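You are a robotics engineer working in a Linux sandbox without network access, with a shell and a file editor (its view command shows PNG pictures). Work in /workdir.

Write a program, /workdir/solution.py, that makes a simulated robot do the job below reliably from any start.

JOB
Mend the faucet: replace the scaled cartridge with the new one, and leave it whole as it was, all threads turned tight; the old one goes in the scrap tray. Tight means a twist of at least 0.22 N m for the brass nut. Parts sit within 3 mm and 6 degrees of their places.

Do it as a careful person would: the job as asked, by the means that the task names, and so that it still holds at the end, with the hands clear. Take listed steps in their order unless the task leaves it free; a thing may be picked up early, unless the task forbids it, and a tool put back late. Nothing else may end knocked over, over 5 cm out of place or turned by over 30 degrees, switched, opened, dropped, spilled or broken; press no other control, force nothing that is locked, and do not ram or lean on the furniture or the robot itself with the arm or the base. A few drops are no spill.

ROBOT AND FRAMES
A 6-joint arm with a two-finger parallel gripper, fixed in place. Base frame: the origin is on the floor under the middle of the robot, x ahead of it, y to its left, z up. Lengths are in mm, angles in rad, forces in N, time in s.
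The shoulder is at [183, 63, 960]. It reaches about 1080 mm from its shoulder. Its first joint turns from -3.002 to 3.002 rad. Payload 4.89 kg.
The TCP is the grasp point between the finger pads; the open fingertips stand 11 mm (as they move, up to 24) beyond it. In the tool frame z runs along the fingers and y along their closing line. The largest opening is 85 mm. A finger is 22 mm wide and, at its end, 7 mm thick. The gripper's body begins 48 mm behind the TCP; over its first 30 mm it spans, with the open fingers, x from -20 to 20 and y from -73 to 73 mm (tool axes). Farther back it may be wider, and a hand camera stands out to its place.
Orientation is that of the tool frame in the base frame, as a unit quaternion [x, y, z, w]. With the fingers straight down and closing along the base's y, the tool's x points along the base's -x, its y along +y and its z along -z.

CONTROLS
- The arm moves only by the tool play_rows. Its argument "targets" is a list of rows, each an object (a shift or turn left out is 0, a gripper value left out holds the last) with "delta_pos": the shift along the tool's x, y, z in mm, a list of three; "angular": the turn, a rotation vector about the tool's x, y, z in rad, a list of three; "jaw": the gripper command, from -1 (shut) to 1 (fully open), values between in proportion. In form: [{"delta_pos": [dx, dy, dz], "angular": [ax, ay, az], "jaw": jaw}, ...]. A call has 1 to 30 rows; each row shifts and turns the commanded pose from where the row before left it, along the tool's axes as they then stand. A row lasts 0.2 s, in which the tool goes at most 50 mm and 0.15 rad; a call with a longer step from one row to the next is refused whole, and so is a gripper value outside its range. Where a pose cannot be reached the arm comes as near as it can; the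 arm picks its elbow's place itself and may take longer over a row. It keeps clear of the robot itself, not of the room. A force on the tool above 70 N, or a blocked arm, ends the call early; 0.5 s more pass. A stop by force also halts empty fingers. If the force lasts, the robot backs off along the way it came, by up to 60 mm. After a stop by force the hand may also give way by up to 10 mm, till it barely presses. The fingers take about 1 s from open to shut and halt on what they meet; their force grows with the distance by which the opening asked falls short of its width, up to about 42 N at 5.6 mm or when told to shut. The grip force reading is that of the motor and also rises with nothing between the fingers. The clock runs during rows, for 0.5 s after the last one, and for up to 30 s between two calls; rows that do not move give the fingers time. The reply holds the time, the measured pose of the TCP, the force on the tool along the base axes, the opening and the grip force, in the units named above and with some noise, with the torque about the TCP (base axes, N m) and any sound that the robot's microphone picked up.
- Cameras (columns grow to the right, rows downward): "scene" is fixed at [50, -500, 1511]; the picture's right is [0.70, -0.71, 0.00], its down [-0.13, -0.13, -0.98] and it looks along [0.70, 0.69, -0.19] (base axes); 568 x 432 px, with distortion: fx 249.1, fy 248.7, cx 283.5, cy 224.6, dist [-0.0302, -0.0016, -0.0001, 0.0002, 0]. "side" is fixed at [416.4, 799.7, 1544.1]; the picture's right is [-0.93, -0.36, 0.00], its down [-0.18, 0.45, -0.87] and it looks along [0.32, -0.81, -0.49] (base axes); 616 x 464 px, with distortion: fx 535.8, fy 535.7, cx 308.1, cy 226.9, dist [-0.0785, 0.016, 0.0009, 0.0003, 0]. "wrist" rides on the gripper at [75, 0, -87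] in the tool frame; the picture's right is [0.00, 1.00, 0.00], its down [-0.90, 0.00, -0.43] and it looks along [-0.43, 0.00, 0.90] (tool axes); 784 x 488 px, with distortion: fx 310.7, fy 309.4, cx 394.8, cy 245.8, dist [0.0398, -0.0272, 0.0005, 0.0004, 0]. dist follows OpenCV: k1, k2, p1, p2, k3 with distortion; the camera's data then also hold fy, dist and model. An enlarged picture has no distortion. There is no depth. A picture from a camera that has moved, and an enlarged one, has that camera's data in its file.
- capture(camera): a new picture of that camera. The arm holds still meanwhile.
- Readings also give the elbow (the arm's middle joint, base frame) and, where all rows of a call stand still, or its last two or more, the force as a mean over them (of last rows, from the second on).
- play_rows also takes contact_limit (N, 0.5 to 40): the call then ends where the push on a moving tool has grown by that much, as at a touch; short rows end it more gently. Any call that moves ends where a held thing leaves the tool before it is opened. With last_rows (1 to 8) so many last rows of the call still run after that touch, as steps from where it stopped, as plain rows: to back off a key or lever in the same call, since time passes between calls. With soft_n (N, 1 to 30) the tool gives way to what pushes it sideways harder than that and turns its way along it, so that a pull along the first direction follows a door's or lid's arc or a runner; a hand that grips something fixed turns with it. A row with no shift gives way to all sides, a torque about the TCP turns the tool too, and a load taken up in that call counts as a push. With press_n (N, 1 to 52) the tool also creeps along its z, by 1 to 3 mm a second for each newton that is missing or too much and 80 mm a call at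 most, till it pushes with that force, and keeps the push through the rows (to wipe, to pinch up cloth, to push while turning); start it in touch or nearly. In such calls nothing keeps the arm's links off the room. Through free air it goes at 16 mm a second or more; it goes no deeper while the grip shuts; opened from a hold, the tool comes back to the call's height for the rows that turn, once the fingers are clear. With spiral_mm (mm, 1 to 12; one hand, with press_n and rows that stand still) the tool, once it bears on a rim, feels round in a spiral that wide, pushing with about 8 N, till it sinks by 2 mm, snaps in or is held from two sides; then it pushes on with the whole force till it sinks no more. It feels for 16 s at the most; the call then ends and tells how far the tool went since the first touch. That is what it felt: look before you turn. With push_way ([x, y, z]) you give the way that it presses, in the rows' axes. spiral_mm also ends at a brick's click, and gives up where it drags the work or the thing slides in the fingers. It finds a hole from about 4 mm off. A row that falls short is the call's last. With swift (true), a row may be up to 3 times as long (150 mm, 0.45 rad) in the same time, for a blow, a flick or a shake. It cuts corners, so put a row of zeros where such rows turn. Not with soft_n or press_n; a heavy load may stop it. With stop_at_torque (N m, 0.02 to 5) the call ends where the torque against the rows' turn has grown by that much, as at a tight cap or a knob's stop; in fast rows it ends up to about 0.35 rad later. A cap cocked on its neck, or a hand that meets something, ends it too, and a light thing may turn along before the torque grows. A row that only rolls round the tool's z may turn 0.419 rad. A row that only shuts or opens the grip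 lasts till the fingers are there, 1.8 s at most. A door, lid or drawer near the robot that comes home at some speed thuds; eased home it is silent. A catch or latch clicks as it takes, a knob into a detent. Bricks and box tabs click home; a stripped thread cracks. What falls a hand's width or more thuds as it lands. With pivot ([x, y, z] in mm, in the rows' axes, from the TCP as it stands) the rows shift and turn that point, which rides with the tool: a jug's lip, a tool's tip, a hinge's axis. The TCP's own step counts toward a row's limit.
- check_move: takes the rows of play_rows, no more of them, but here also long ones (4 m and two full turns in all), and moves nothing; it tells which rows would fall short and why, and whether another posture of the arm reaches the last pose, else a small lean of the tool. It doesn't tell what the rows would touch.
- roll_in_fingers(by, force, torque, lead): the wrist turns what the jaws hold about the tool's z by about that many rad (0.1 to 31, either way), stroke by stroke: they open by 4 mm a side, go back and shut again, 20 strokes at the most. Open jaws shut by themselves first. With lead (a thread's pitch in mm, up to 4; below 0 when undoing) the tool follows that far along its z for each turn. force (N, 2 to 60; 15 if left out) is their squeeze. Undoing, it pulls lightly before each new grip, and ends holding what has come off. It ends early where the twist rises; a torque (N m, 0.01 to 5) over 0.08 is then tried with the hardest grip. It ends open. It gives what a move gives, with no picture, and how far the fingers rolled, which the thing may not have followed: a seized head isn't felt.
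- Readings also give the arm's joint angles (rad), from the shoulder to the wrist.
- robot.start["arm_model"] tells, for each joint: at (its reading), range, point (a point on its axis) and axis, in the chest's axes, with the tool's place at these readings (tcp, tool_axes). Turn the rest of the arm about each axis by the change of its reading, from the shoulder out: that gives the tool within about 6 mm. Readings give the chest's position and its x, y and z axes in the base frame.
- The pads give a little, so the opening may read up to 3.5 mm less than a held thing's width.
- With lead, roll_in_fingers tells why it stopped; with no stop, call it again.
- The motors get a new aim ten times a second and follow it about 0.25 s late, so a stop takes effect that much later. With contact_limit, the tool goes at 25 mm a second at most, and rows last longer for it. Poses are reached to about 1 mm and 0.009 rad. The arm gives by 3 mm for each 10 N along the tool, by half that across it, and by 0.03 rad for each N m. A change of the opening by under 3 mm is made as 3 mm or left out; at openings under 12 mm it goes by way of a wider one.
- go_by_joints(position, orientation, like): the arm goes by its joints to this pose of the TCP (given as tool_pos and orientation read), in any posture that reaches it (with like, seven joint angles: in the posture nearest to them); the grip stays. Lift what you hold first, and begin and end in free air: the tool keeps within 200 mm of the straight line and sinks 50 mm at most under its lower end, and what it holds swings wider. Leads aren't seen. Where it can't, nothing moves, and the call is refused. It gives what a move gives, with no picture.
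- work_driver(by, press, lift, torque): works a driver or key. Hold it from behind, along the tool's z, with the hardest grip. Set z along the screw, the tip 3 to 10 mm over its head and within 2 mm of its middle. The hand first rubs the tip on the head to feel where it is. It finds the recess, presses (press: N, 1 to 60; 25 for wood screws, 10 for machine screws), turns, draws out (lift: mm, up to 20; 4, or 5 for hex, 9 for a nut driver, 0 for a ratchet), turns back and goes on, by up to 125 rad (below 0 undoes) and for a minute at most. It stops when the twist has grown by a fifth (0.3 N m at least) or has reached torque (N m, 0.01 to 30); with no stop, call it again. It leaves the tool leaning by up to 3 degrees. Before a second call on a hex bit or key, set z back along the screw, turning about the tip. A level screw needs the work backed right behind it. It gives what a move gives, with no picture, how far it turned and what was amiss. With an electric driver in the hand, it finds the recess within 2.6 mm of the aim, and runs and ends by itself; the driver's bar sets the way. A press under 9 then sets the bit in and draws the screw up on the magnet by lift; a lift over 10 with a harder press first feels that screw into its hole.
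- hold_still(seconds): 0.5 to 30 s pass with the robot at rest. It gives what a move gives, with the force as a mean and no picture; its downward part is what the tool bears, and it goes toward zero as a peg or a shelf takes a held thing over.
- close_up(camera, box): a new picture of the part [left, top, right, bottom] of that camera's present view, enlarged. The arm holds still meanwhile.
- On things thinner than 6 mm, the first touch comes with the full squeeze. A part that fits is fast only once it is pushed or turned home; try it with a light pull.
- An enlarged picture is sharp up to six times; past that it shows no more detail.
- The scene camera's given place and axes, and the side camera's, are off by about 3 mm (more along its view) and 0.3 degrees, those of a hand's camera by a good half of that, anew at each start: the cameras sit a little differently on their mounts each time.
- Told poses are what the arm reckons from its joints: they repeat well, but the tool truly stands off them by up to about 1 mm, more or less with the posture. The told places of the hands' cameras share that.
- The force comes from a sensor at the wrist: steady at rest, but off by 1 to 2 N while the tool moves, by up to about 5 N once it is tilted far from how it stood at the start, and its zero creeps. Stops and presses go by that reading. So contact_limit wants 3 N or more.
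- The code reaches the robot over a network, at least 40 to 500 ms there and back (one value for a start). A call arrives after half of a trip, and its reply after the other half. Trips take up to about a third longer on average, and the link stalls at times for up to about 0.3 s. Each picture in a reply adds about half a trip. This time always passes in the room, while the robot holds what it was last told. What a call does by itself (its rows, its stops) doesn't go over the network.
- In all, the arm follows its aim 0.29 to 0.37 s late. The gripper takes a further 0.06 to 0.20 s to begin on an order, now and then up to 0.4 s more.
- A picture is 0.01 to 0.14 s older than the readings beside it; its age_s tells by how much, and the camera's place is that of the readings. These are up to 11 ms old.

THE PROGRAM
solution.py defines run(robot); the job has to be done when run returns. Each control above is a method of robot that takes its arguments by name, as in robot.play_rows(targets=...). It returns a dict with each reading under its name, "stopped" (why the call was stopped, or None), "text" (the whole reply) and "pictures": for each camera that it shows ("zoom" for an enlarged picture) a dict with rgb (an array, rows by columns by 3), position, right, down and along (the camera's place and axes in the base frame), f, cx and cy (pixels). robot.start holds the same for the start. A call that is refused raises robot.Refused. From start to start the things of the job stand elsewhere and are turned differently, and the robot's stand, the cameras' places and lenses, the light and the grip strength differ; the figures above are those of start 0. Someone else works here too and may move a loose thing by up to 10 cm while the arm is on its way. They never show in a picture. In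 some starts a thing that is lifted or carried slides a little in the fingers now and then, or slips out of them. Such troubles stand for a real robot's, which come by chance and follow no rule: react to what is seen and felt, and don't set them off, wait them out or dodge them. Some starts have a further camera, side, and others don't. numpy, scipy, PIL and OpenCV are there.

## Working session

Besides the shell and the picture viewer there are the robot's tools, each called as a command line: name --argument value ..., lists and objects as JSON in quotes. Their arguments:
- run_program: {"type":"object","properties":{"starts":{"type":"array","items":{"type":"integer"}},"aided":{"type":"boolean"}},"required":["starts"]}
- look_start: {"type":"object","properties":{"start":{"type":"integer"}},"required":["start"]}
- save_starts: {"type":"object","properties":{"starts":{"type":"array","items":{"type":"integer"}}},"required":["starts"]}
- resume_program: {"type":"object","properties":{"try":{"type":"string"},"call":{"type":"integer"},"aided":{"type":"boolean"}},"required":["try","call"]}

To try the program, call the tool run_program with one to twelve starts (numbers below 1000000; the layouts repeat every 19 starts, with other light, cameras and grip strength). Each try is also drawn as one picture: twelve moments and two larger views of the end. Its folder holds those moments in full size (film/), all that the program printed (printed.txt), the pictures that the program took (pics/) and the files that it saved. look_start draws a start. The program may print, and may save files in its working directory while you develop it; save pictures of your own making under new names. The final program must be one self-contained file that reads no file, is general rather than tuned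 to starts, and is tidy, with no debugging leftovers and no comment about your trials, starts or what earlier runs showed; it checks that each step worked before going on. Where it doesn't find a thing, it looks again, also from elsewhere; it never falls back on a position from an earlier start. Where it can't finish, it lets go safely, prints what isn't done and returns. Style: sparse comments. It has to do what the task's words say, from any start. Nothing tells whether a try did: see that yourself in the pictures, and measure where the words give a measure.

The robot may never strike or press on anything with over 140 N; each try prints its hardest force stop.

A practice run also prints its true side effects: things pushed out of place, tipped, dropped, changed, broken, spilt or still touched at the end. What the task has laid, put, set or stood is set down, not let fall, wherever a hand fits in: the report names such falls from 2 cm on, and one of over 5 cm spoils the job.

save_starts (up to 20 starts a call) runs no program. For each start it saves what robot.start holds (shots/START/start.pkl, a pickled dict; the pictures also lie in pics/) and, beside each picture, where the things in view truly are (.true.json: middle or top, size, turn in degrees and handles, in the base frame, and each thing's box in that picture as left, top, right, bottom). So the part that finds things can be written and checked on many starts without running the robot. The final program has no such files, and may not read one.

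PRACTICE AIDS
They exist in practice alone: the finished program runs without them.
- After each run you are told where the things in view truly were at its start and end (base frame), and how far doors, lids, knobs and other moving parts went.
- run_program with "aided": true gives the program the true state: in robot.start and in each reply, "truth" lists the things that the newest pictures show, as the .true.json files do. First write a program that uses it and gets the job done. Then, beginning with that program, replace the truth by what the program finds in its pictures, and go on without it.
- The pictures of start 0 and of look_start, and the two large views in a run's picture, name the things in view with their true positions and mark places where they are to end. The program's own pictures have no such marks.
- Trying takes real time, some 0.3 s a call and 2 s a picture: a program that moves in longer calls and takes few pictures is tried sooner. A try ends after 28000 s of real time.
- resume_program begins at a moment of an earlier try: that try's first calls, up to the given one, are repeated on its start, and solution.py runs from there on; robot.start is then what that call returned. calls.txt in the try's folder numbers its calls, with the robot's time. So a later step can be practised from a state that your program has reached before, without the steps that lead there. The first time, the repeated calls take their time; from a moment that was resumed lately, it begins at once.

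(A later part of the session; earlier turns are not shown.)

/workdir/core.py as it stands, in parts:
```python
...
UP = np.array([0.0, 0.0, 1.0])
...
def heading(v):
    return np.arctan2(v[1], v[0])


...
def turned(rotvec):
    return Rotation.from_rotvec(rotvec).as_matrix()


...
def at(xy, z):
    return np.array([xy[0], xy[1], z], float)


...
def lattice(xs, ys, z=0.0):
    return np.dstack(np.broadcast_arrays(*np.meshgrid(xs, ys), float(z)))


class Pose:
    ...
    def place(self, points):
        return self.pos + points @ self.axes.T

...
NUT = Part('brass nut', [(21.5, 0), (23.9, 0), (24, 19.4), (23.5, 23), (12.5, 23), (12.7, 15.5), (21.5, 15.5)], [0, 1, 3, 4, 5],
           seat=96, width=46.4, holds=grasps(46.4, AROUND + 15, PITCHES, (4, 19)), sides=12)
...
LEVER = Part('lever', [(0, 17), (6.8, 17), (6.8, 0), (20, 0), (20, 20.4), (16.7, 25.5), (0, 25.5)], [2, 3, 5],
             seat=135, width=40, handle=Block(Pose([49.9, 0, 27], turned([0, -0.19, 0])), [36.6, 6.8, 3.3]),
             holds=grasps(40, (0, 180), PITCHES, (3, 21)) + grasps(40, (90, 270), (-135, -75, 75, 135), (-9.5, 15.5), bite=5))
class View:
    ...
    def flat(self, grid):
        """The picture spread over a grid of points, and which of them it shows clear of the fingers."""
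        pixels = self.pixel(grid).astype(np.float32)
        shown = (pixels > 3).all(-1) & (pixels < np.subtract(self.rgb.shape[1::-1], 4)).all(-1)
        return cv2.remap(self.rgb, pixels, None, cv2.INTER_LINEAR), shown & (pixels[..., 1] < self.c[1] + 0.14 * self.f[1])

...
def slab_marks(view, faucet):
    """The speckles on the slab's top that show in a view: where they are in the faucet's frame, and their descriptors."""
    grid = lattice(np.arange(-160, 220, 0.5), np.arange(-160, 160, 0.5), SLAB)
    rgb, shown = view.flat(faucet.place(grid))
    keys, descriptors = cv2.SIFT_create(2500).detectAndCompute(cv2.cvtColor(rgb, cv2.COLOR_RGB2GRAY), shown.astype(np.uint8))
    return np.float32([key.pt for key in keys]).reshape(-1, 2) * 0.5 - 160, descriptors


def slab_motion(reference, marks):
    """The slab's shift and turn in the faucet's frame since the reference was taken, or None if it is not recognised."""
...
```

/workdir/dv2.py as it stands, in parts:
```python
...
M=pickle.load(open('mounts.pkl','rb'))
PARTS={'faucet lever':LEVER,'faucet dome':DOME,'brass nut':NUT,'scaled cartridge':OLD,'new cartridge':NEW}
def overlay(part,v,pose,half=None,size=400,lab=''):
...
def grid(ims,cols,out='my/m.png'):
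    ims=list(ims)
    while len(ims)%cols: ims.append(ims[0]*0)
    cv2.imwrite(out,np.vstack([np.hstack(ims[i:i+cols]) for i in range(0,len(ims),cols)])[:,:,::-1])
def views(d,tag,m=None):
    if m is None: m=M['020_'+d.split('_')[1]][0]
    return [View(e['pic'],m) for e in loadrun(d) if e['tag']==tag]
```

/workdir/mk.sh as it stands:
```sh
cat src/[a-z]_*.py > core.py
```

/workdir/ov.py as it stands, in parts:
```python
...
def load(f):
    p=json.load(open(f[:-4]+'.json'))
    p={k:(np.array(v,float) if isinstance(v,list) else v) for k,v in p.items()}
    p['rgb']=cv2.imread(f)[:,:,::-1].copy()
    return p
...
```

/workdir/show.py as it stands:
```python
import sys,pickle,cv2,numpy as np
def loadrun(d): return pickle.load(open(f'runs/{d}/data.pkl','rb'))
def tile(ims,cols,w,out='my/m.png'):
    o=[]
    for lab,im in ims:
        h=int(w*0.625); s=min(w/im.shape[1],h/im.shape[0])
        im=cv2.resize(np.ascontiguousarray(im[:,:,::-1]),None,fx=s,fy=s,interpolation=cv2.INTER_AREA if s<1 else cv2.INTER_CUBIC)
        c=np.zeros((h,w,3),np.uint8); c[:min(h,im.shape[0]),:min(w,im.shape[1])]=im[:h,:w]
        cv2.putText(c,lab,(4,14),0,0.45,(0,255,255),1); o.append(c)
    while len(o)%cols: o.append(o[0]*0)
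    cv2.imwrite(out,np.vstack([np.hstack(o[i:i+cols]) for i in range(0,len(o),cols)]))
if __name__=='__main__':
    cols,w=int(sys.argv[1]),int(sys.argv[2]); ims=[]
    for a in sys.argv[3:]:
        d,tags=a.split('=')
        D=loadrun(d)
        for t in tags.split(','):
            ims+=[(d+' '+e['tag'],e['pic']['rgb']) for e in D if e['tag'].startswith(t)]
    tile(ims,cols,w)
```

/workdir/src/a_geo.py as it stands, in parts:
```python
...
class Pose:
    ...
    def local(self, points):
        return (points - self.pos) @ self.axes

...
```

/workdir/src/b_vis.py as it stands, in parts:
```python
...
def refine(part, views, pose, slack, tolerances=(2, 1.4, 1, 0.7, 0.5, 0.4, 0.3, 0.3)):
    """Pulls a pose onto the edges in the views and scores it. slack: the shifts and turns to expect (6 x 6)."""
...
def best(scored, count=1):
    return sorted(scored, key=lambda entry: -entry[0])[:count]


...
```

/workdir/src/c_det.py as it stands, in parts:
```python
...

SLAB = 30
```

View /workdir/my/m.png

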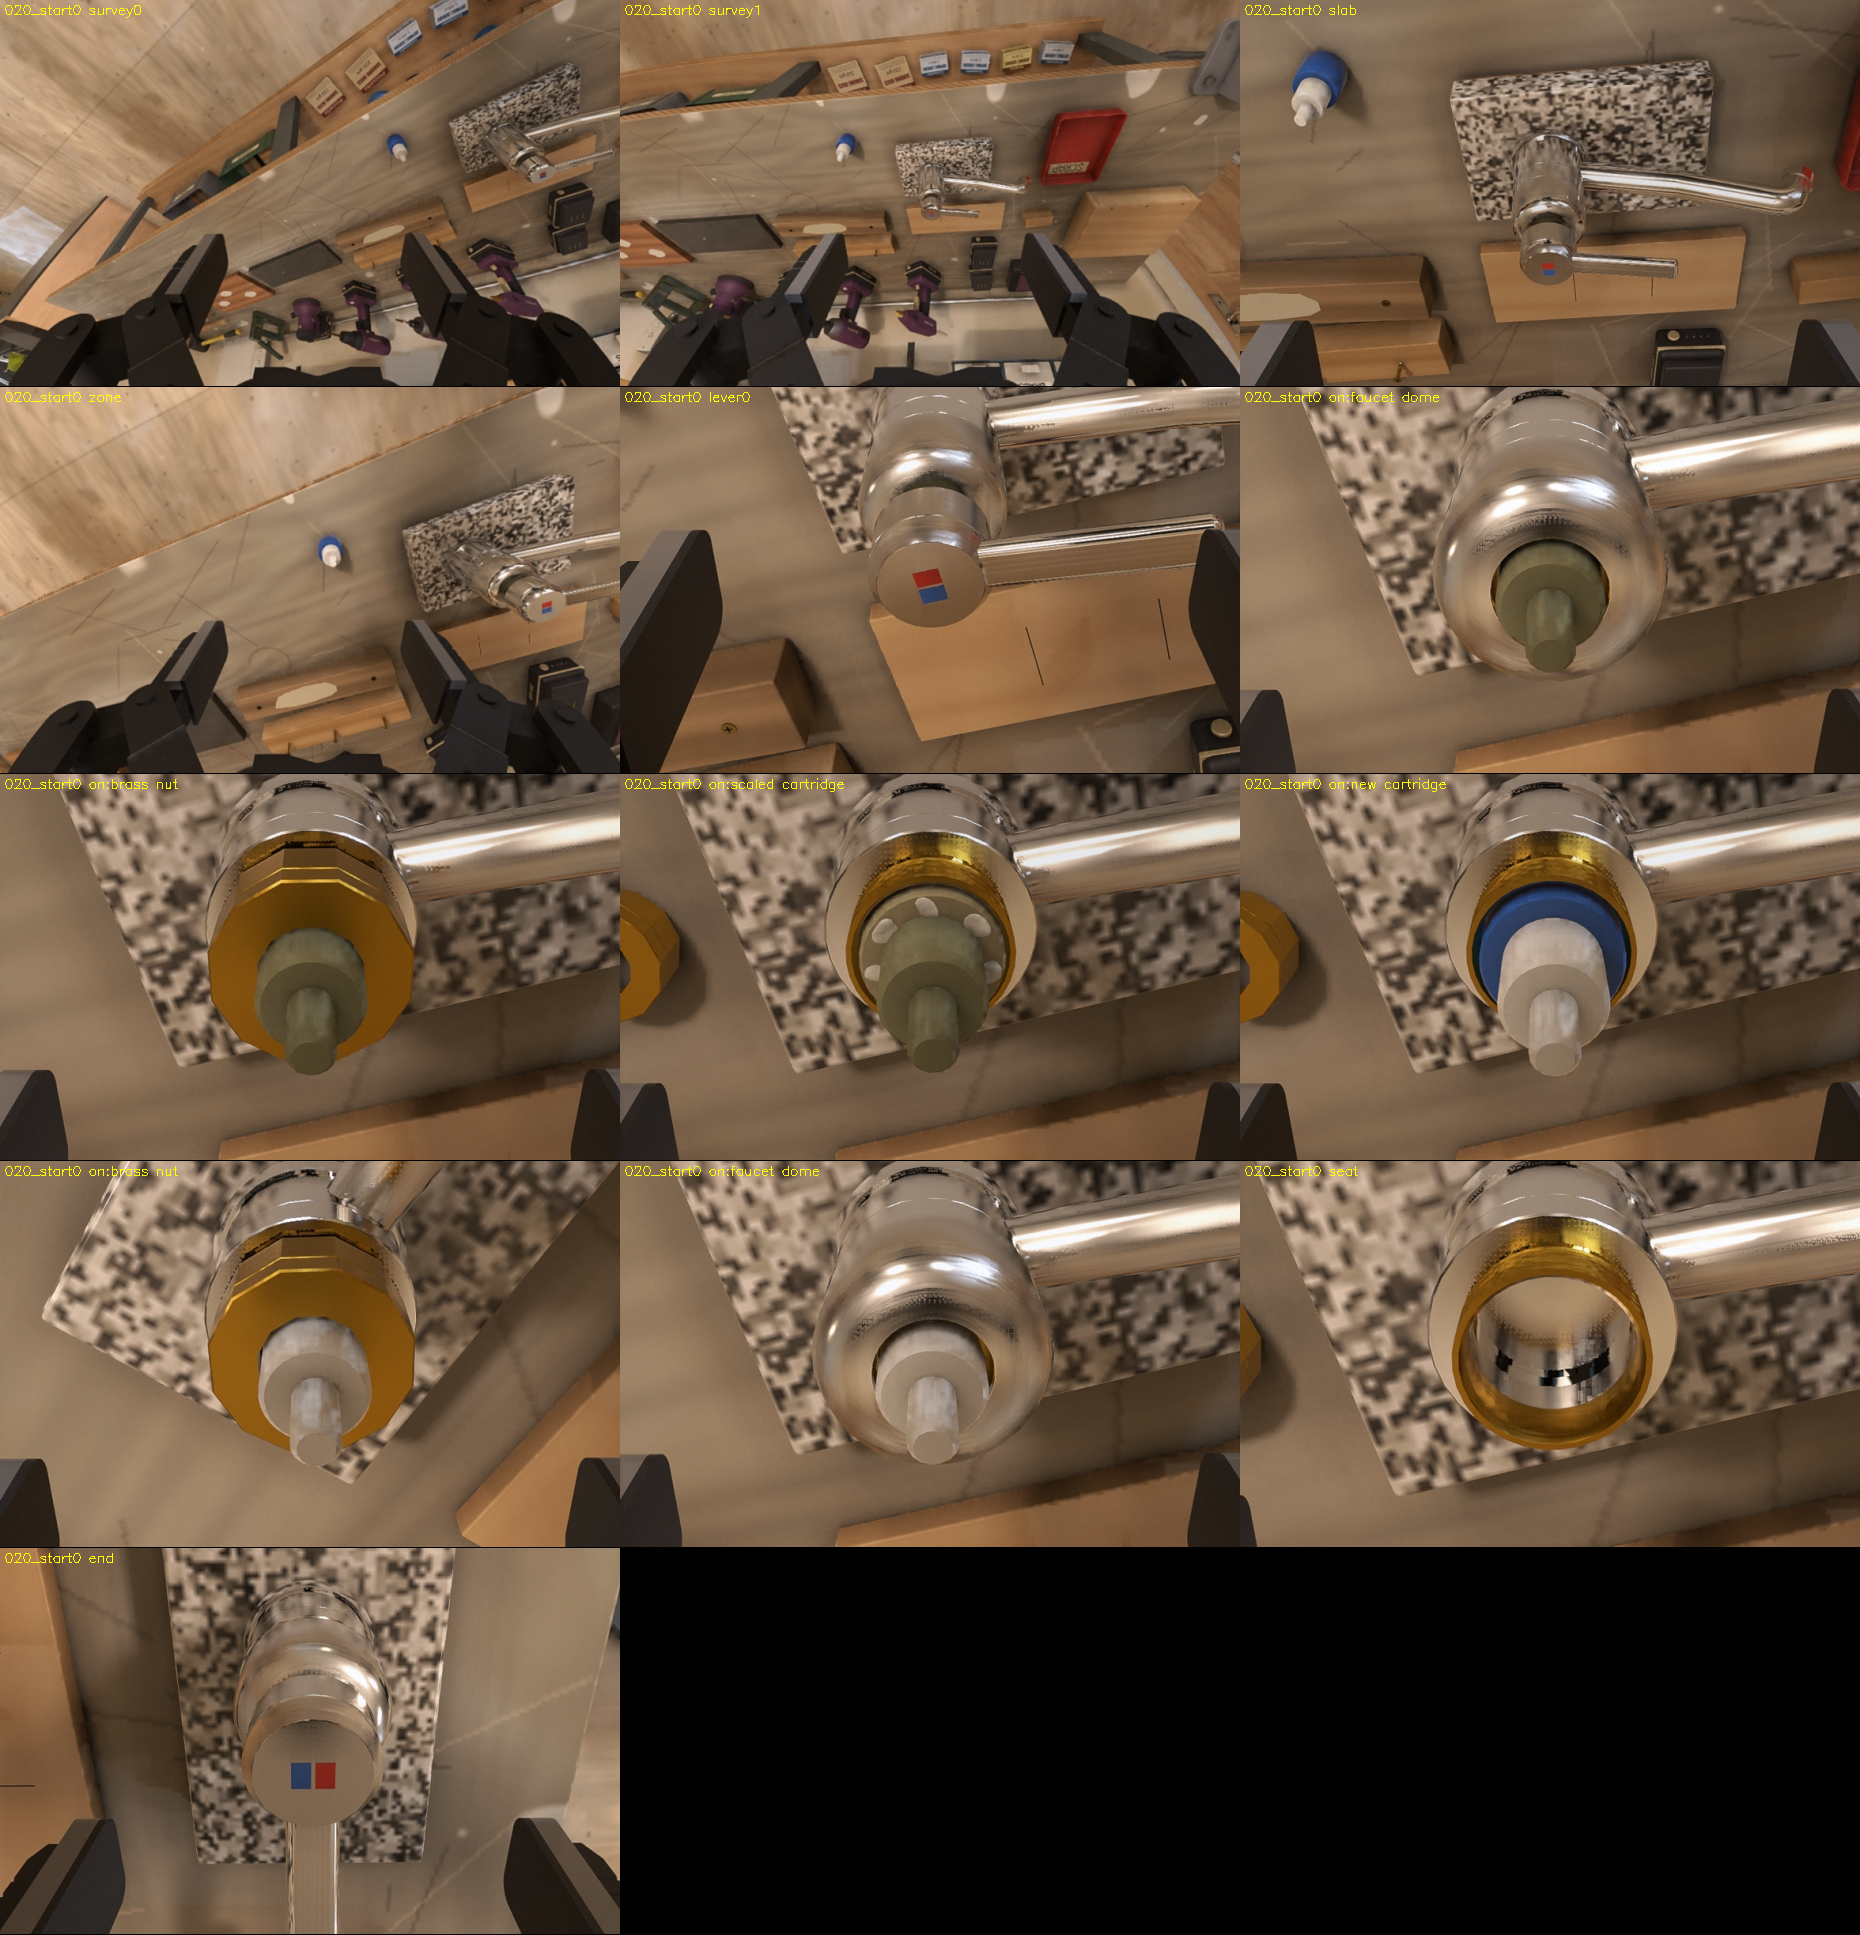

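```bash
cd /workdir; cat > t13.py <<'E'
import core
from dv2 import *
for s in (0,1,3,5):
    d=f'020_start{s}'; m,ax,h=M[d][:3]; D=loadrun(d)
    F=Pose(at(ax,880),turned(h*UP))
    for H in (18,22,24,26,30):
        core.SLAB=H
        ref=slab_marks(views(d,'on:faucet dome')[0],F); out=[]
        for e in D:
            if e['tag'][:6] in('on:bra','over:b','up:bra','end','lever0','zone','slab','over:f','up:fau'):
                k=slab_marks(View(e['pic'],m),F); mo=slab_motion(ref,k)
                out.append(e['tag'][:6]+(' -' if mo is None else f" {mo.pos[0]:.1f},{mo.pos[1]:.1f},{np.degrees(heading(mo.axes[:,0])):.1f}"))
        print(s,H,' | '.join(out))
E
sh mk.sh; python3 t13.py
```

```text
0 18 slab -0.1,-9.8,0.0 | zone - | lever0 -1.4,-3.1,-0.0 | up:fau - | up:fau -0.2,0.3,-0.0 | on:bra -0.3,-0.1,-0.0 | up:bra 6.9,11.0,-0.0 | over:b 7.1,10.8,-0.0 | on:bra -3.9,3.0,-0.1 | over:f -0.1,0.0,-0.1 | over:f - | end -
0 22 slab -0.1,-7.9,0.0 | zone - | lever0 -1.1,-2.5,-0.0 | up:fau - | up:fau -0.2,0.3,-0.0 | on:bra -0.3,-0.1,-0.0 | up:bra 5.7,8.8,-0.0 | over:b 5.8,8.5,-0.0 | on:bra -3.1,2.4,-0.1 | over:f -0.1,0.0,-0.1 | over:f - | end 6.5,5.0,-0.2
0 24 slab -0.1,-6.9,0.0 | zone - | lever0 -1.0,-2.2,-0.0 | up:fau - | up:fau -0.2,0.3,-0.0 | on:bra -0.3,-0.0,-0.0 | up:bra 5.0,7.7,-0.0 | over:b 5.1,7.4,-0.0 | on:bra -2.7,2.2,-0.1 | over:f -0.1,0.0,-0.1 | over:f - | end 5.7,4.4,-0.1
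0 26 slab -0.1,-6.0,0.0 | zone 7.0,-2.2,0.0 | lever0 -0.9,-1.9,0.0 | up:fau - | up:fau -0.2,0.3,-0.0 | on:bra -0.3,-0.1,-0.0 | up:bra 4.5,6.6,-0.0 | over:b 4.5,6.3,-0.1 | on:bra -2.3,1.9,-0.1 | over:f -0.1,0.0,-0.1 | over:f - | end -
0 30 slab -0.1,-4.1,0.0 | zone 4.8,-0.9,0.0 | lever0 -0.6,-1.4,0.0 | up:fau - | up:fau -0.2,0.3,-0.0 | on:bra -0.3,-0.0,-0.0 | up:bra 3.2,4.4,-0.0 | over:b 3.2,4.1,-0.1 | on:bra -1.5,1.4,-0.1 | over:f -0.1,0.1,-0.1 | over:f - | end -
1 18 slab 0.4,-6.9,-0.1 | zone - | lever0 -1.3,-2.4,-0.1 | up:fau - | up:fau -0.2,0.2,-0.0 | on:bra 0.0,0.1,-0.1 | up:bra - | over:b 7.2,10.9,0.0 | on:bra - | over:f -0.6,2.0,-0.8 | over:f - | end -
1 22 slab 0.3,-5.5,-0.1 | zone - | lever0 -1.0,-1.9,-0.1 | up:fau - | up:fau -0.1,0.1,-0.0 | on:bra 0.0,0.1,-0.1 | up:bra - | over:b - | on:bra - | over:f -0.6,2.0,-0.8 | over:f - | end -
1 24 slab 0.3,-4.7,-0.1 | zone - | lever0 -0.9,-1.6,-0.1 | up:fau - | up:fau -0.1,0.1,-0.0 | on:bra 0.1,0.1,-0.1 | up:bra - | over:b 5.2,7.7,-0.0 | on:bra - | over:f -0.5,1.9,-0.8 | over:f - | end -
1 26 slab 0.2,-4.0,-0.1 | zone - | lever0 -0.8,-1.3,-0.1 | up:fau - | up:fau -0.1,0.2,-0.0 | on:bra 0.1,0.1,-0.0 | up:bra - | over:b - | on:bra - | over:f -0.5,1.9,-0.8 | over:f - | end -
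1 30 slab 0.2,-2.5,-0.1 | zone - | lever0 -0.5,-0.8,-0.1 | up:fau - | up:fau -0.1,0.1,-0.0 | on:bra 0.1,0.1,-0.0 | up:bra - | over:b 3.2,4.5,-0.0 | on:bra - | over:f -0.5,1.9,-0.8 | over:f - | end -
3 18 slab 0.9,-8.6,0.0 | zone 12.1,-6.0,0.0 | lever0 -1.3,-3.3,-0.0 | up:fau - | up:fau -0.1,-0.2,0.0 | on:bra -0.2,-0.6,-0.0 | up:bra 6.7,10.3,0.0 | over:b 6.2,10.9,0.0 | on:bra -4.1,3.1,-0.4 | over:f 0.1,0.3,-0.3 | over:f - | end -
3 22 slab 0.8,-6.9,0.0 | zone 9.6,-4.7,-0.1 | lever0 -1.0,-2.7,-0.0 | up:fau - | up:fau -0.1,-0.1,0.0 | on:bra -0.2,-0.5,-0.0 | up:bra 5.5,8.2,-0.0 | over:b 5.1,8.7,0.0 | on:bra -3.2,2.7,-0.4 | over:f 0.1,0.3,-0.3 | over:f - | end -
3 24 slab 0.7,-6.1,0.0 | zone 8.5,-4.1,-0.1 | lever0 -0.9,-2.3,-0.0 | up:fau - | up:fau -0.1,-0.1,0.0 | on:bra -0.2,-0.4,-0.0 | up:bra 5.0,7.1,0.0 | over:b 4.5,7.7,0.0 | on:bra -2.8,2.5,-0.4 | over:f 0.1,0.3,-0.3 | over:f - | end -
3 26 slab 0.6,-5.2,0.0 | zone 7.3,-3.4,-0.0 | lever0 -0.8,-2.0,-0.0 | up:fau - | up:fau -0.1,-0.1,0.0 | on:bra -0.1,-0.3,-0.0 | up:bra 4.4,6.1,-0.0 | over:b 3.9,6.6,0.0 | on:bra -2.4,2.3,-0.4 | over:f 0.1,0.4,-0.3 | over:f - | end -
3 30 slab 0.5,-3.6,0.0 | zone 5.0,-2.1,-0.1 | lever0 -0.6,-1.3,0.0 | up:fau - | up:fau -0.1,-0.0,0.0 | on:bra -0.1,-0.2,-0.0 | up:bra 3.2,4.0,0.0 | over:b 2.8,4.4,0.0 | on:bra -1.6,1.8,-0.4 | over:f 0.1,0.5,-0.3 | over:f - | end 3.3,2.9,-0.3Traceback (most recent call last):
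  File "/workdir/t13.py", line 8, in <module>
    ref=slab_marks(views(d,'on:faucet dome')[0],F); out=[]
                   ~~~~~~~~~~~~~~~~~~~~~~~~~^^^
IndexError: list index out of range
```

```bash
cd /workdir; sed -i 's/(18,22,24,26,30)/(37,38,39,40)/; s/(0,1,3,5)/(0,1,3)/' t13.py; python3 t13.py; cat > t14.py <<'E'
import core
from dv2 import *
ims=[]
for s in (0,1,3):
    d=f'020_start{s}'; m,ax,h=M[d][:3]
    F=Pose(at(ax,880),turned(h*UP))
    for tag in ('slab','lever0'):
        v=views(d,tag)[0]
        g=lattice(np.arange(-120,220,0.6),np.arange(120,-120,-0.6),38)
        rgb,sh=v.flat(F.place(g))
        for x in range(-100,200,20): cv2.line(rgb,(int((x+120)/.6),0),(int((x+120)/.6),400),(0,255,0) if x%100 else (255,0,0),1)
        for y in range(-100,101,20): cv2.line(rgb,(0,int((120-y)/.6)),(600,int((120-y)/.6)),(0,255,0) if y%100 else (255,0,0),1)
        ims.append(rgb)
grid(ims,2)
E
python3 t14.py
```

```text
0 37 slab -0.2,-0.8,0.0 | zone 0.7,1.1,-0.0 | lever0 -0.2,-0.4,0.0 | up:fau - | up:fau -0.2,0.3,-0.0 | on:bra -0.2,0.0,-0.0 | up:bra 1.0,0.5,-0.0 | over:b 1.0,0.3,-0.0 | on:bra -0.2,0.5,-0.1 | over:f -0.1,0.1,-0.1 | over:f - | end 0.7,0.2,-0.1
0 38 slab -0.2,-0.4,0.0 | zone 0.1,1.4,0.0 | lever0 -0.2,-0.3,0.0 | up:fau - | up:fau -0.2,0.3,-0.0 | on:bra -0.2,0.0,-0.0 | up:bra 0.7,-0.0,-0.0 | over:b 0.7,-0.3,-0.1 | on:bra 0.0,0.4,-0.1 | over:f -0.1,0.1,-0.1 | over:f - | end 0.3,-0.1,-0.1
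0 39 slab -0.2,0.1,0.0 | zone -0.4,1.8,0.1 | lever0 -0.1,-0.1,0.0 | up:fau - | up:fau -0.2,0.3,-0.0 | on:bra -0.2,0.0,-0.0 | up:bra 0.4,-0.6,-0.0 | over:b 0.4,-0.9,-0.0 | on:bra 0.2,0.2,-0.1 | over:f -0.1,0.0,-0.1 | over:f - | end -0.1,-0.5,-0.1
0 40 slab -0.2,0.6,0.0 | zone -1.0,1.9,0.0 | lever0 -0.0,-0.0,0.0 | up:fau - | up:fau -0.2,0.3,-0.0 | on:bra -0.2,0.0,-0.0 | up:bra 0.0,-1.1,-0.0 | over:b 0.1,-1.4,-0.1 | on:bra 0.4,0.1,-0.1 | over:f -0.1,0.1,-0.1 | over:f - | end -0.4,-0.8,-0.2
1 37 slab -0.0,-0.1,-0.1 | zone - | lever0 -0.0,0.2,-0.1 | up:fau - | up:fau -0.1,0.1,-0.0 | on:bra 0.1,0.1,-0.1 | up:bra 0.3,0.8,-0.1 | over:b 0.9,0.8,0.0 | on:bra - | over:f -0.5,1.8,-0.8 | over:f - | end -
1 38 slab -0.0,0.3,-0.1 | zone - | lever0 0.0,0.3,-0.1 | up:fau - | up:fau -0.1,0.1,-0.0 | on:bra 0.1,0.1,-0.1 | up:bra 0.2,0.2,-0.1 | over:b 0.6,0.3,-0.0 | on:bra - | over:f -0.5,1.8,-0.8 | over:f - | end -
1 39 slab -0.1,0.7,-0.1 | zone - | lever0 0.1,0.5,-0.1 | up:fau - | up:fau -0.1,0.1,-0.0 | on:bra 0.1,0.1,-0.1 | up:bra 0.3,-0.4,-0.1 | over:b 0.2,-0.3,-0.0 | on:bra 0.0,1.4,-0.8 | over:f -0.5,1.8,-0.8 | over:f - | end -0.5,1.2,-0.9
1 40 slab -0.1,1.0,-0.1 | zone - | lever0 0.2,0.6,-0.1 | up:fau - | up:fau -0.1,0.1,-0.0 | on:bra 0.1,0.1,-0.1 | up:bra 0.3,-1.0,-0.1 | over:b -0.1,-0.8,-0.0 | on:bra 0.2,1.3,-0.8 | over:f -0.5,1.8,-0.8 | over:f - | end -0.9,0.9,-0.9
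3 37 slab 0.2,-0.7,0.0 | zone 1.1,0.1,-0.1 | lever0 -0.1,-0.2,-0.0 | up:fau - | up:fau -0.1,0.0,0.0 | on:bra -0.1,-0.0,-0.0 | up:bra 1.2,0.3,0.0 | over:b 0.8,0.6,0.0 | on:bra -0.2,1.0,-0.4 | over:f 0.1,0.6,-0.3 | over:f - | end 0.8,0.8,-0.3
3 38 slab 0.1,-0.3,0.0 | zone 0.4,0.4,-0.1 | lever0 -0.0,-0.1,0.0 | up:fau - | up:fau -0.1,0.1,0.0 | on:bra -0.1,-0.0,-0.0 | up:bra 0.9,-0.3,0.0 | over:b 0.5,0.1,0.0 | on:bra 0.0,0.9,-0.4 | over:f 0.1,0.6,-0.3 | over:f - | end 0.5,0.5,-0.4
3 39 slab 0.1,0.1,0.0 | zone -0.2,0.9,0.0 | lever0 0.0,0.1,0.0 | up:fau - | up:fau -0.0,0.1,0.0 | on:bra -0.1,0.0,-0.0 | up:bra 0.6,-0.8,0.0 | over:b 0.2,-0.4,0.0 | on:bra 0.2,0.8,-0.4 | over:f 0.1,0.6,-0.3 | over:f - | end 0.1,0.2,-0.3
3 40 slab 0.0,0.5,0.0 | zone -0.8,1.0,-0.1 | lever0 0.1,0.3,0.0 | up:fau - | up:fau -0.1,0.1,0.0 | on:bra -0.0,0.0,-0.0 | up:bra 0.3,-1.3,0.0 | over:b -0.1,-1.0,0.0 | on:bra 0.4,0.7,-0.4 | over:f 0.1,0.7,-0.3 | over:f - | end -0.3,-0.1,-0.4
```

View /workdir/my/m.png

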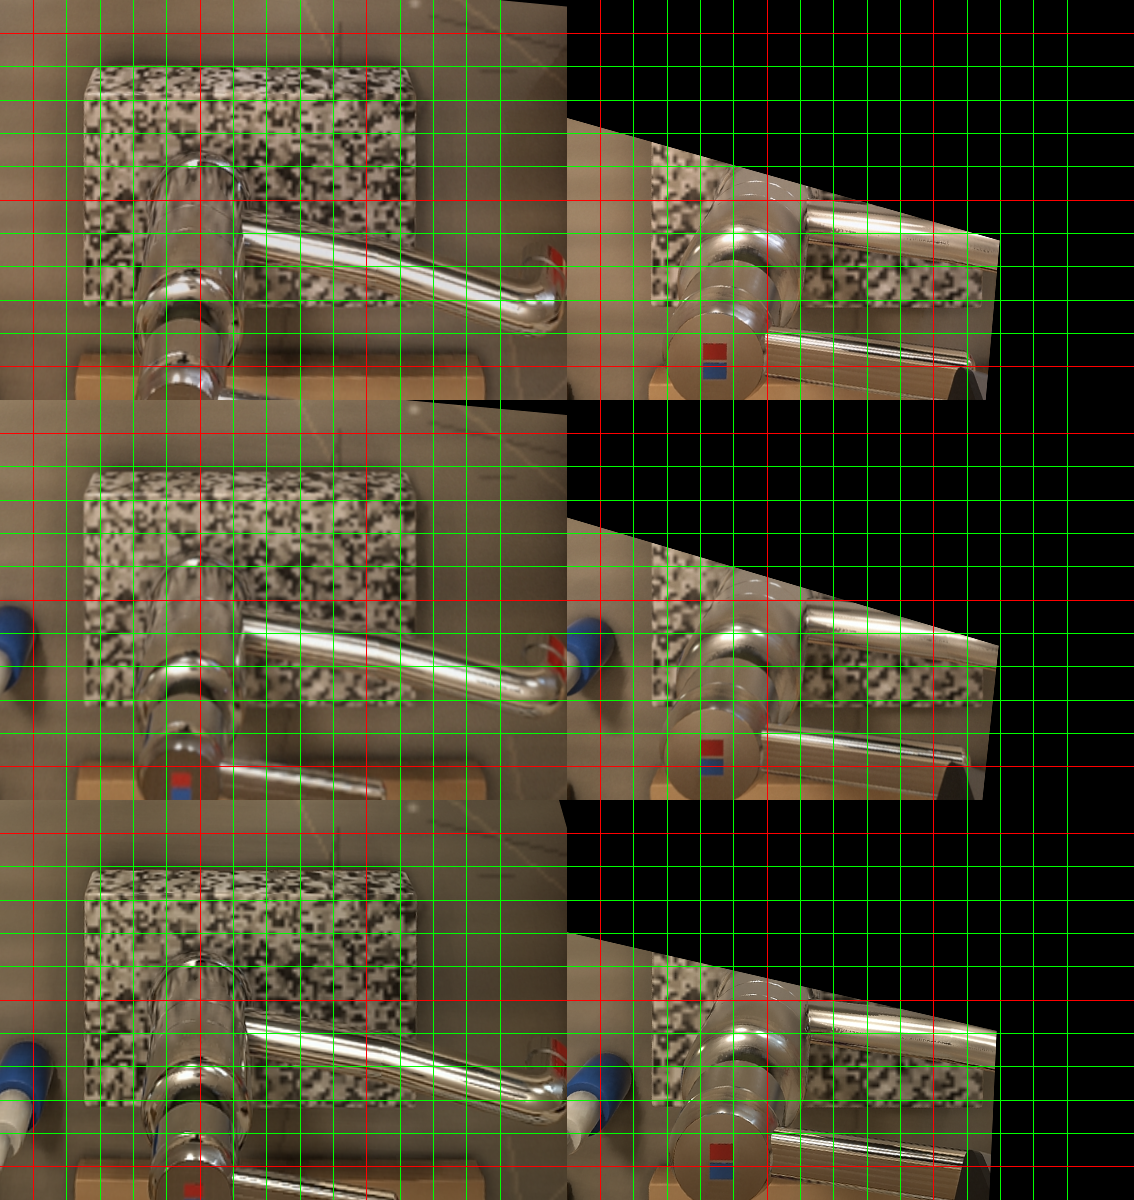

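```bash
cd /workdir; sed -i 's/^SLAB = 30/SLAB = 38.5/' src/c_det.py; sh mk.sh; python3 - <<'E'
import pickle,numpy as np
np.set_printoptions(suppress=True,precision=2,linewidth=200)
for s in (0,7):
    st=pickle.load(open(f'shots/{s}/start.pkl','rb'))
    print({k:v for k,v in st.items() if k not in('pictures','text','truth')})
E
cat > t15.py <<'E'
from dv2 import *
ims=[]
for s in range(12):
    d=f'020_start{s}'; m,ax,h=M[d][:3]; D=loadrun(d); out=[]
    F=Pose(at(ax,880),turned(h*UP))
    for e in D:
        t=e['tag']
        if t[:3]=='on:' or t=='end':
            part=PARTS[t[3:]] if t!='end' else LEVER
            v=View(e['pic'],m); seat=F+part.seat*UP
            spins=np.arange(0,0.52,0.13) if part is NUT else [0]
            sl=np.diag([.5,.5,2,0.01,0.01,0.15])
            sc,p=best(refine(part,[v],seat*Pose([0,0,0],turned(a*UP)),sl) for a in spins)[0]
            out.append(f"{t[3:][:10]} {sc:.2f} {F.local(p.pos)-[0,0,part.seat]}")
            if s in(0,3): ims.append(overlay(part,v,p,lab=t))
    print(s,' | '.join(out))
grid(ims,5)
E
python3 t15.py
```

```text
{'stopped': None, 'clock': 0.0, 'tool_pos': [321.8, -217.0, 1328.1], 'orientation': [0.0, 1.0, 0.0, 0.0], 'wrist_force': [0.0, 0.2, 0.0], 'torque': [-0.03, 0.0, 0.0], 'opening': 85.1, 'grasp_force': 0.0, 'joint angles': [-1.096, -0.293, 0.0, 1.318, 1.026, 1.571, -1.096], 'elbow': [10.1, 111.9, 1367.1], 'chest position': [0.1, 0.1, 960.2], 'chest axes': [[1.0, -0.0004, 0.0], [0.0004, 1.0, 0.0], [0.0, 0.0, 1.0]], 'arm_model': {'at': [-1.09676, -0.29304, 0.0, 1.31842, 1.0259, 1.5708, -1.09642], 'range': [[-2.96706, 2.96706], [-1.65806, 1.95477], [0.0, 0.0], [0.03491, 2.86234], [-1.15192, 4.76475], [-2.96706, 2.96706], [-3.05433, 3.05433]], 'point': [[60.0, 0.0, 0.0], [182.8, 63.0, 0.0], [182.8, 63.0, 0.0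], [10.2, 112.4, 406.9], [163.2, -185.7, 610.2], [276.2, -127.7, 610.2], [321.8, -216.8, 510.3]], 'axis': [[0.0, 0.0, 1.0], [0.8897, 0.4566, 0.0], [0.0, 0.0, 0.0], [0.8897, 0.4566, 0.0], [-0.8897, -0.4566, 0.0], [-0.4566, 0.8897, -0.0005], [0.0002, -0.0004, -1.0]], 'slides': [False, False, False, False, False, False, False], 'tcp': [321.9, -216.8, 368.2], 'tool_axes': [[-1.0, 0.0003, -0.0002], [0.0003, 1.0, -0.0004], [0.0002, -0.0004, -1.0]]}}
{'stopped': None, 'clock': 0.0, 'tool_pos': [359.5, 145.1, 1280.7], 'orientation': [0.0, 1.0, -0.001, 0.001], 'wrist_force': [0.1, 0.1, -0.1], 'torque': [-0.01, 0.01, 0.01], 'opening': 85.3, 'grasp_force': 0.0, 'joint angles': [0.037, -0.363, 0.0, 1.499, 1.136, 1.573, 0.038], 'elbow': [-90.9, 1.0, 1357.1], 'chest position': [0.0, -0.2, 960.2], 'chest axes': [[1.0, 0.0002, 0.0], [-0.0002, 1.0, 0.0], [0.0, 0.0, 1.0]], 'arm_model': {'at': [0.03735, -0.3632, 0.0, 1.49837, 1.13621, 1.57219, 0.03805], 'range': [[-2.96706, 2.96706], [-1.65806, 1.95477], [0.0, 0.0], [0.03491, 2.86234], [-1.15192, 4.76475], [-2.96706, 2.96706], [-3.05433, 3.05433]], 'point': [[60.0, 0.0, 0.0], [54.8, 137.9, 0.0], [54.8, 137.9, 0.0], [-91.1, 1.4, 397.3], [264.0, 14.6, 562.7], [259.3, 141.5, 562.7], [359.3, 145.1, 462.8]], 'axis': [[0.0, 0.0, 1.0], [-0.0374, 0.9993, 0.0], [0.0, 0.0, 0.0], [-0.0374, 0.9993, 0.0], [0.0374, -0.9993, 0.0], [-0.9993, -0.0374, -0.001], [0.001, -0.0014, -1.0]], 'slides': [False, False, False, False, False, False, False], 'tcp': [359.4, 144.9, 320.7], 'tool_axes': [[-1.0, 0.0006, -0.001], [0.0006, 1.0, -0.0014], [0.001, -0.0014, -1.0]]}}
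0 faucet dom 0.40 [-0.12  0.08 -0.75] | brass nut 0.49 [-0.14  0.47 -0.36] | scaled car 0.54 [ 0.05 -0.02 -0.67] | new cartri 0.67 [-0.08  0.04 -0.02] | brass nut 0.50 [ 0.32  0.48 -0.38] | faucet dom 0.30 [ 0.34  0.04 -1.39] |  0.41 [ 0.01 -0.13 -0.38]
1 faucet dom 0.39 [-0.15 -0.15 -0.16] | brass nut 0.50 [ 0.05  0.11 -0.31] | scaled car 0.40 [-0.26  0.01 -0.13] | new cartri 0.58 [ 0.1   0.06 -0.06] | brass nut 0.48 [-0.02  0.93 -0.71] | faucet dom 0.36 [-0.05  0.34 -0.98] |  0.38 [-0.14  0.56  0.6 ]
2 faucet dom 0.39 [-0.24 -0.1  -0.42] | brass nut 0.50 [ 0.02  0.37 -0.42] | scaled car 0.51 [ 0.04 -0.05 -0.54] | new cartri 0.67 [-0.   -0.05  0.39] | brass nut 0.51 [ 0.2  -0.21  0.24] | faucet dom 0.30 [ 0.7  -0.08 -0.65] |  0.38 [ 0.2  -0.77  1.38]
3 faucet dom 0.39 [-0.09  0.21 -0.34] | brass nut 0.50 [-0.04  0.46 -0.17] | scaled car 0.50 [ 0.14  0.04 -0.88] | new cartri 0.60 [ 0.2   0.04 -0.68] | brass nut 0.49 [ 0.31  0.86 -0.44] | faucet dom 0.36 [ 0.35  0.28 -0.87] |  0.44 [0.1  0.49 1.19]
4 
5 
6 faucet dom 0.36 [ 0.    0.13 -0.37] | brass nut 0.53 [ 0.33  0.66 -0.1 ] | scaled car 0.48 [ 0.05 -0.04 -0.6 ] | new cartri 0.66 [ 0.12 -0.29  0.45] | brass nut 0.48 [0.49 0.21 0.09] | faucet dom 0.40 [-0.13 -0.24 -0.09] |  0.44 [-0.06 -0.24  1.71]
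7 faucet dom 0.35 [-0.28  0.1  -0.46] | brass nut 0.54 [-0.21  0.04 -0.65] | scaled car 0.54 [-0.02 -0.3  -0.34] | new cartri 0.72 [ 0.17 -0.49  0.22]
8 faucet dom 0.40 [ 0.11  0.16 -0.18] | brass nut 0.53 [-0.18  0.2  -0.31]
9 faucet dom 0.40 [0.09 0.1  0.01] | brass nut 0.54 [-0.07  0.44 -0.62] | scaled car 0.58 [-0.33 -0.19 -0.13] | new cartri 0.68 [-0.16 -0.09  0.18] | brass nut 0.50 [ 0.08  0.59 -0.5 ] | faucet dom 0.19 [-0.14  0.06 -0.94] |  0.42 [-0.22  0.09  0.72]
10 faucet dom 0.36 [ 0.02  0.13 -0.11] | brass nut 0.51 [-0.01  0.51  0.31] | scaled car 0.48 [-0.01  0.12 -0.38] | new cartri 0.63 [ 0.38 -0.45  0.71] | brass nut 0.46 [ 0.54 -0.01  0.34]
11 faucet dom 0.40 [ 0.06  0.39 -0.03] | brass nut 0.50 [-0.05  0.81 -0.01] | scaled car 0.51 [ 0.41  0.   -0.43] | new cartri 0.65 [ 0.39 -0.22  0.78] | brass nut 0.47 [0.9  0.11 0.22] | faucet dom 0.33 [ 0.05  0.44 -0.59] |  0.41 [-0.34 -0.43  1.49]
```

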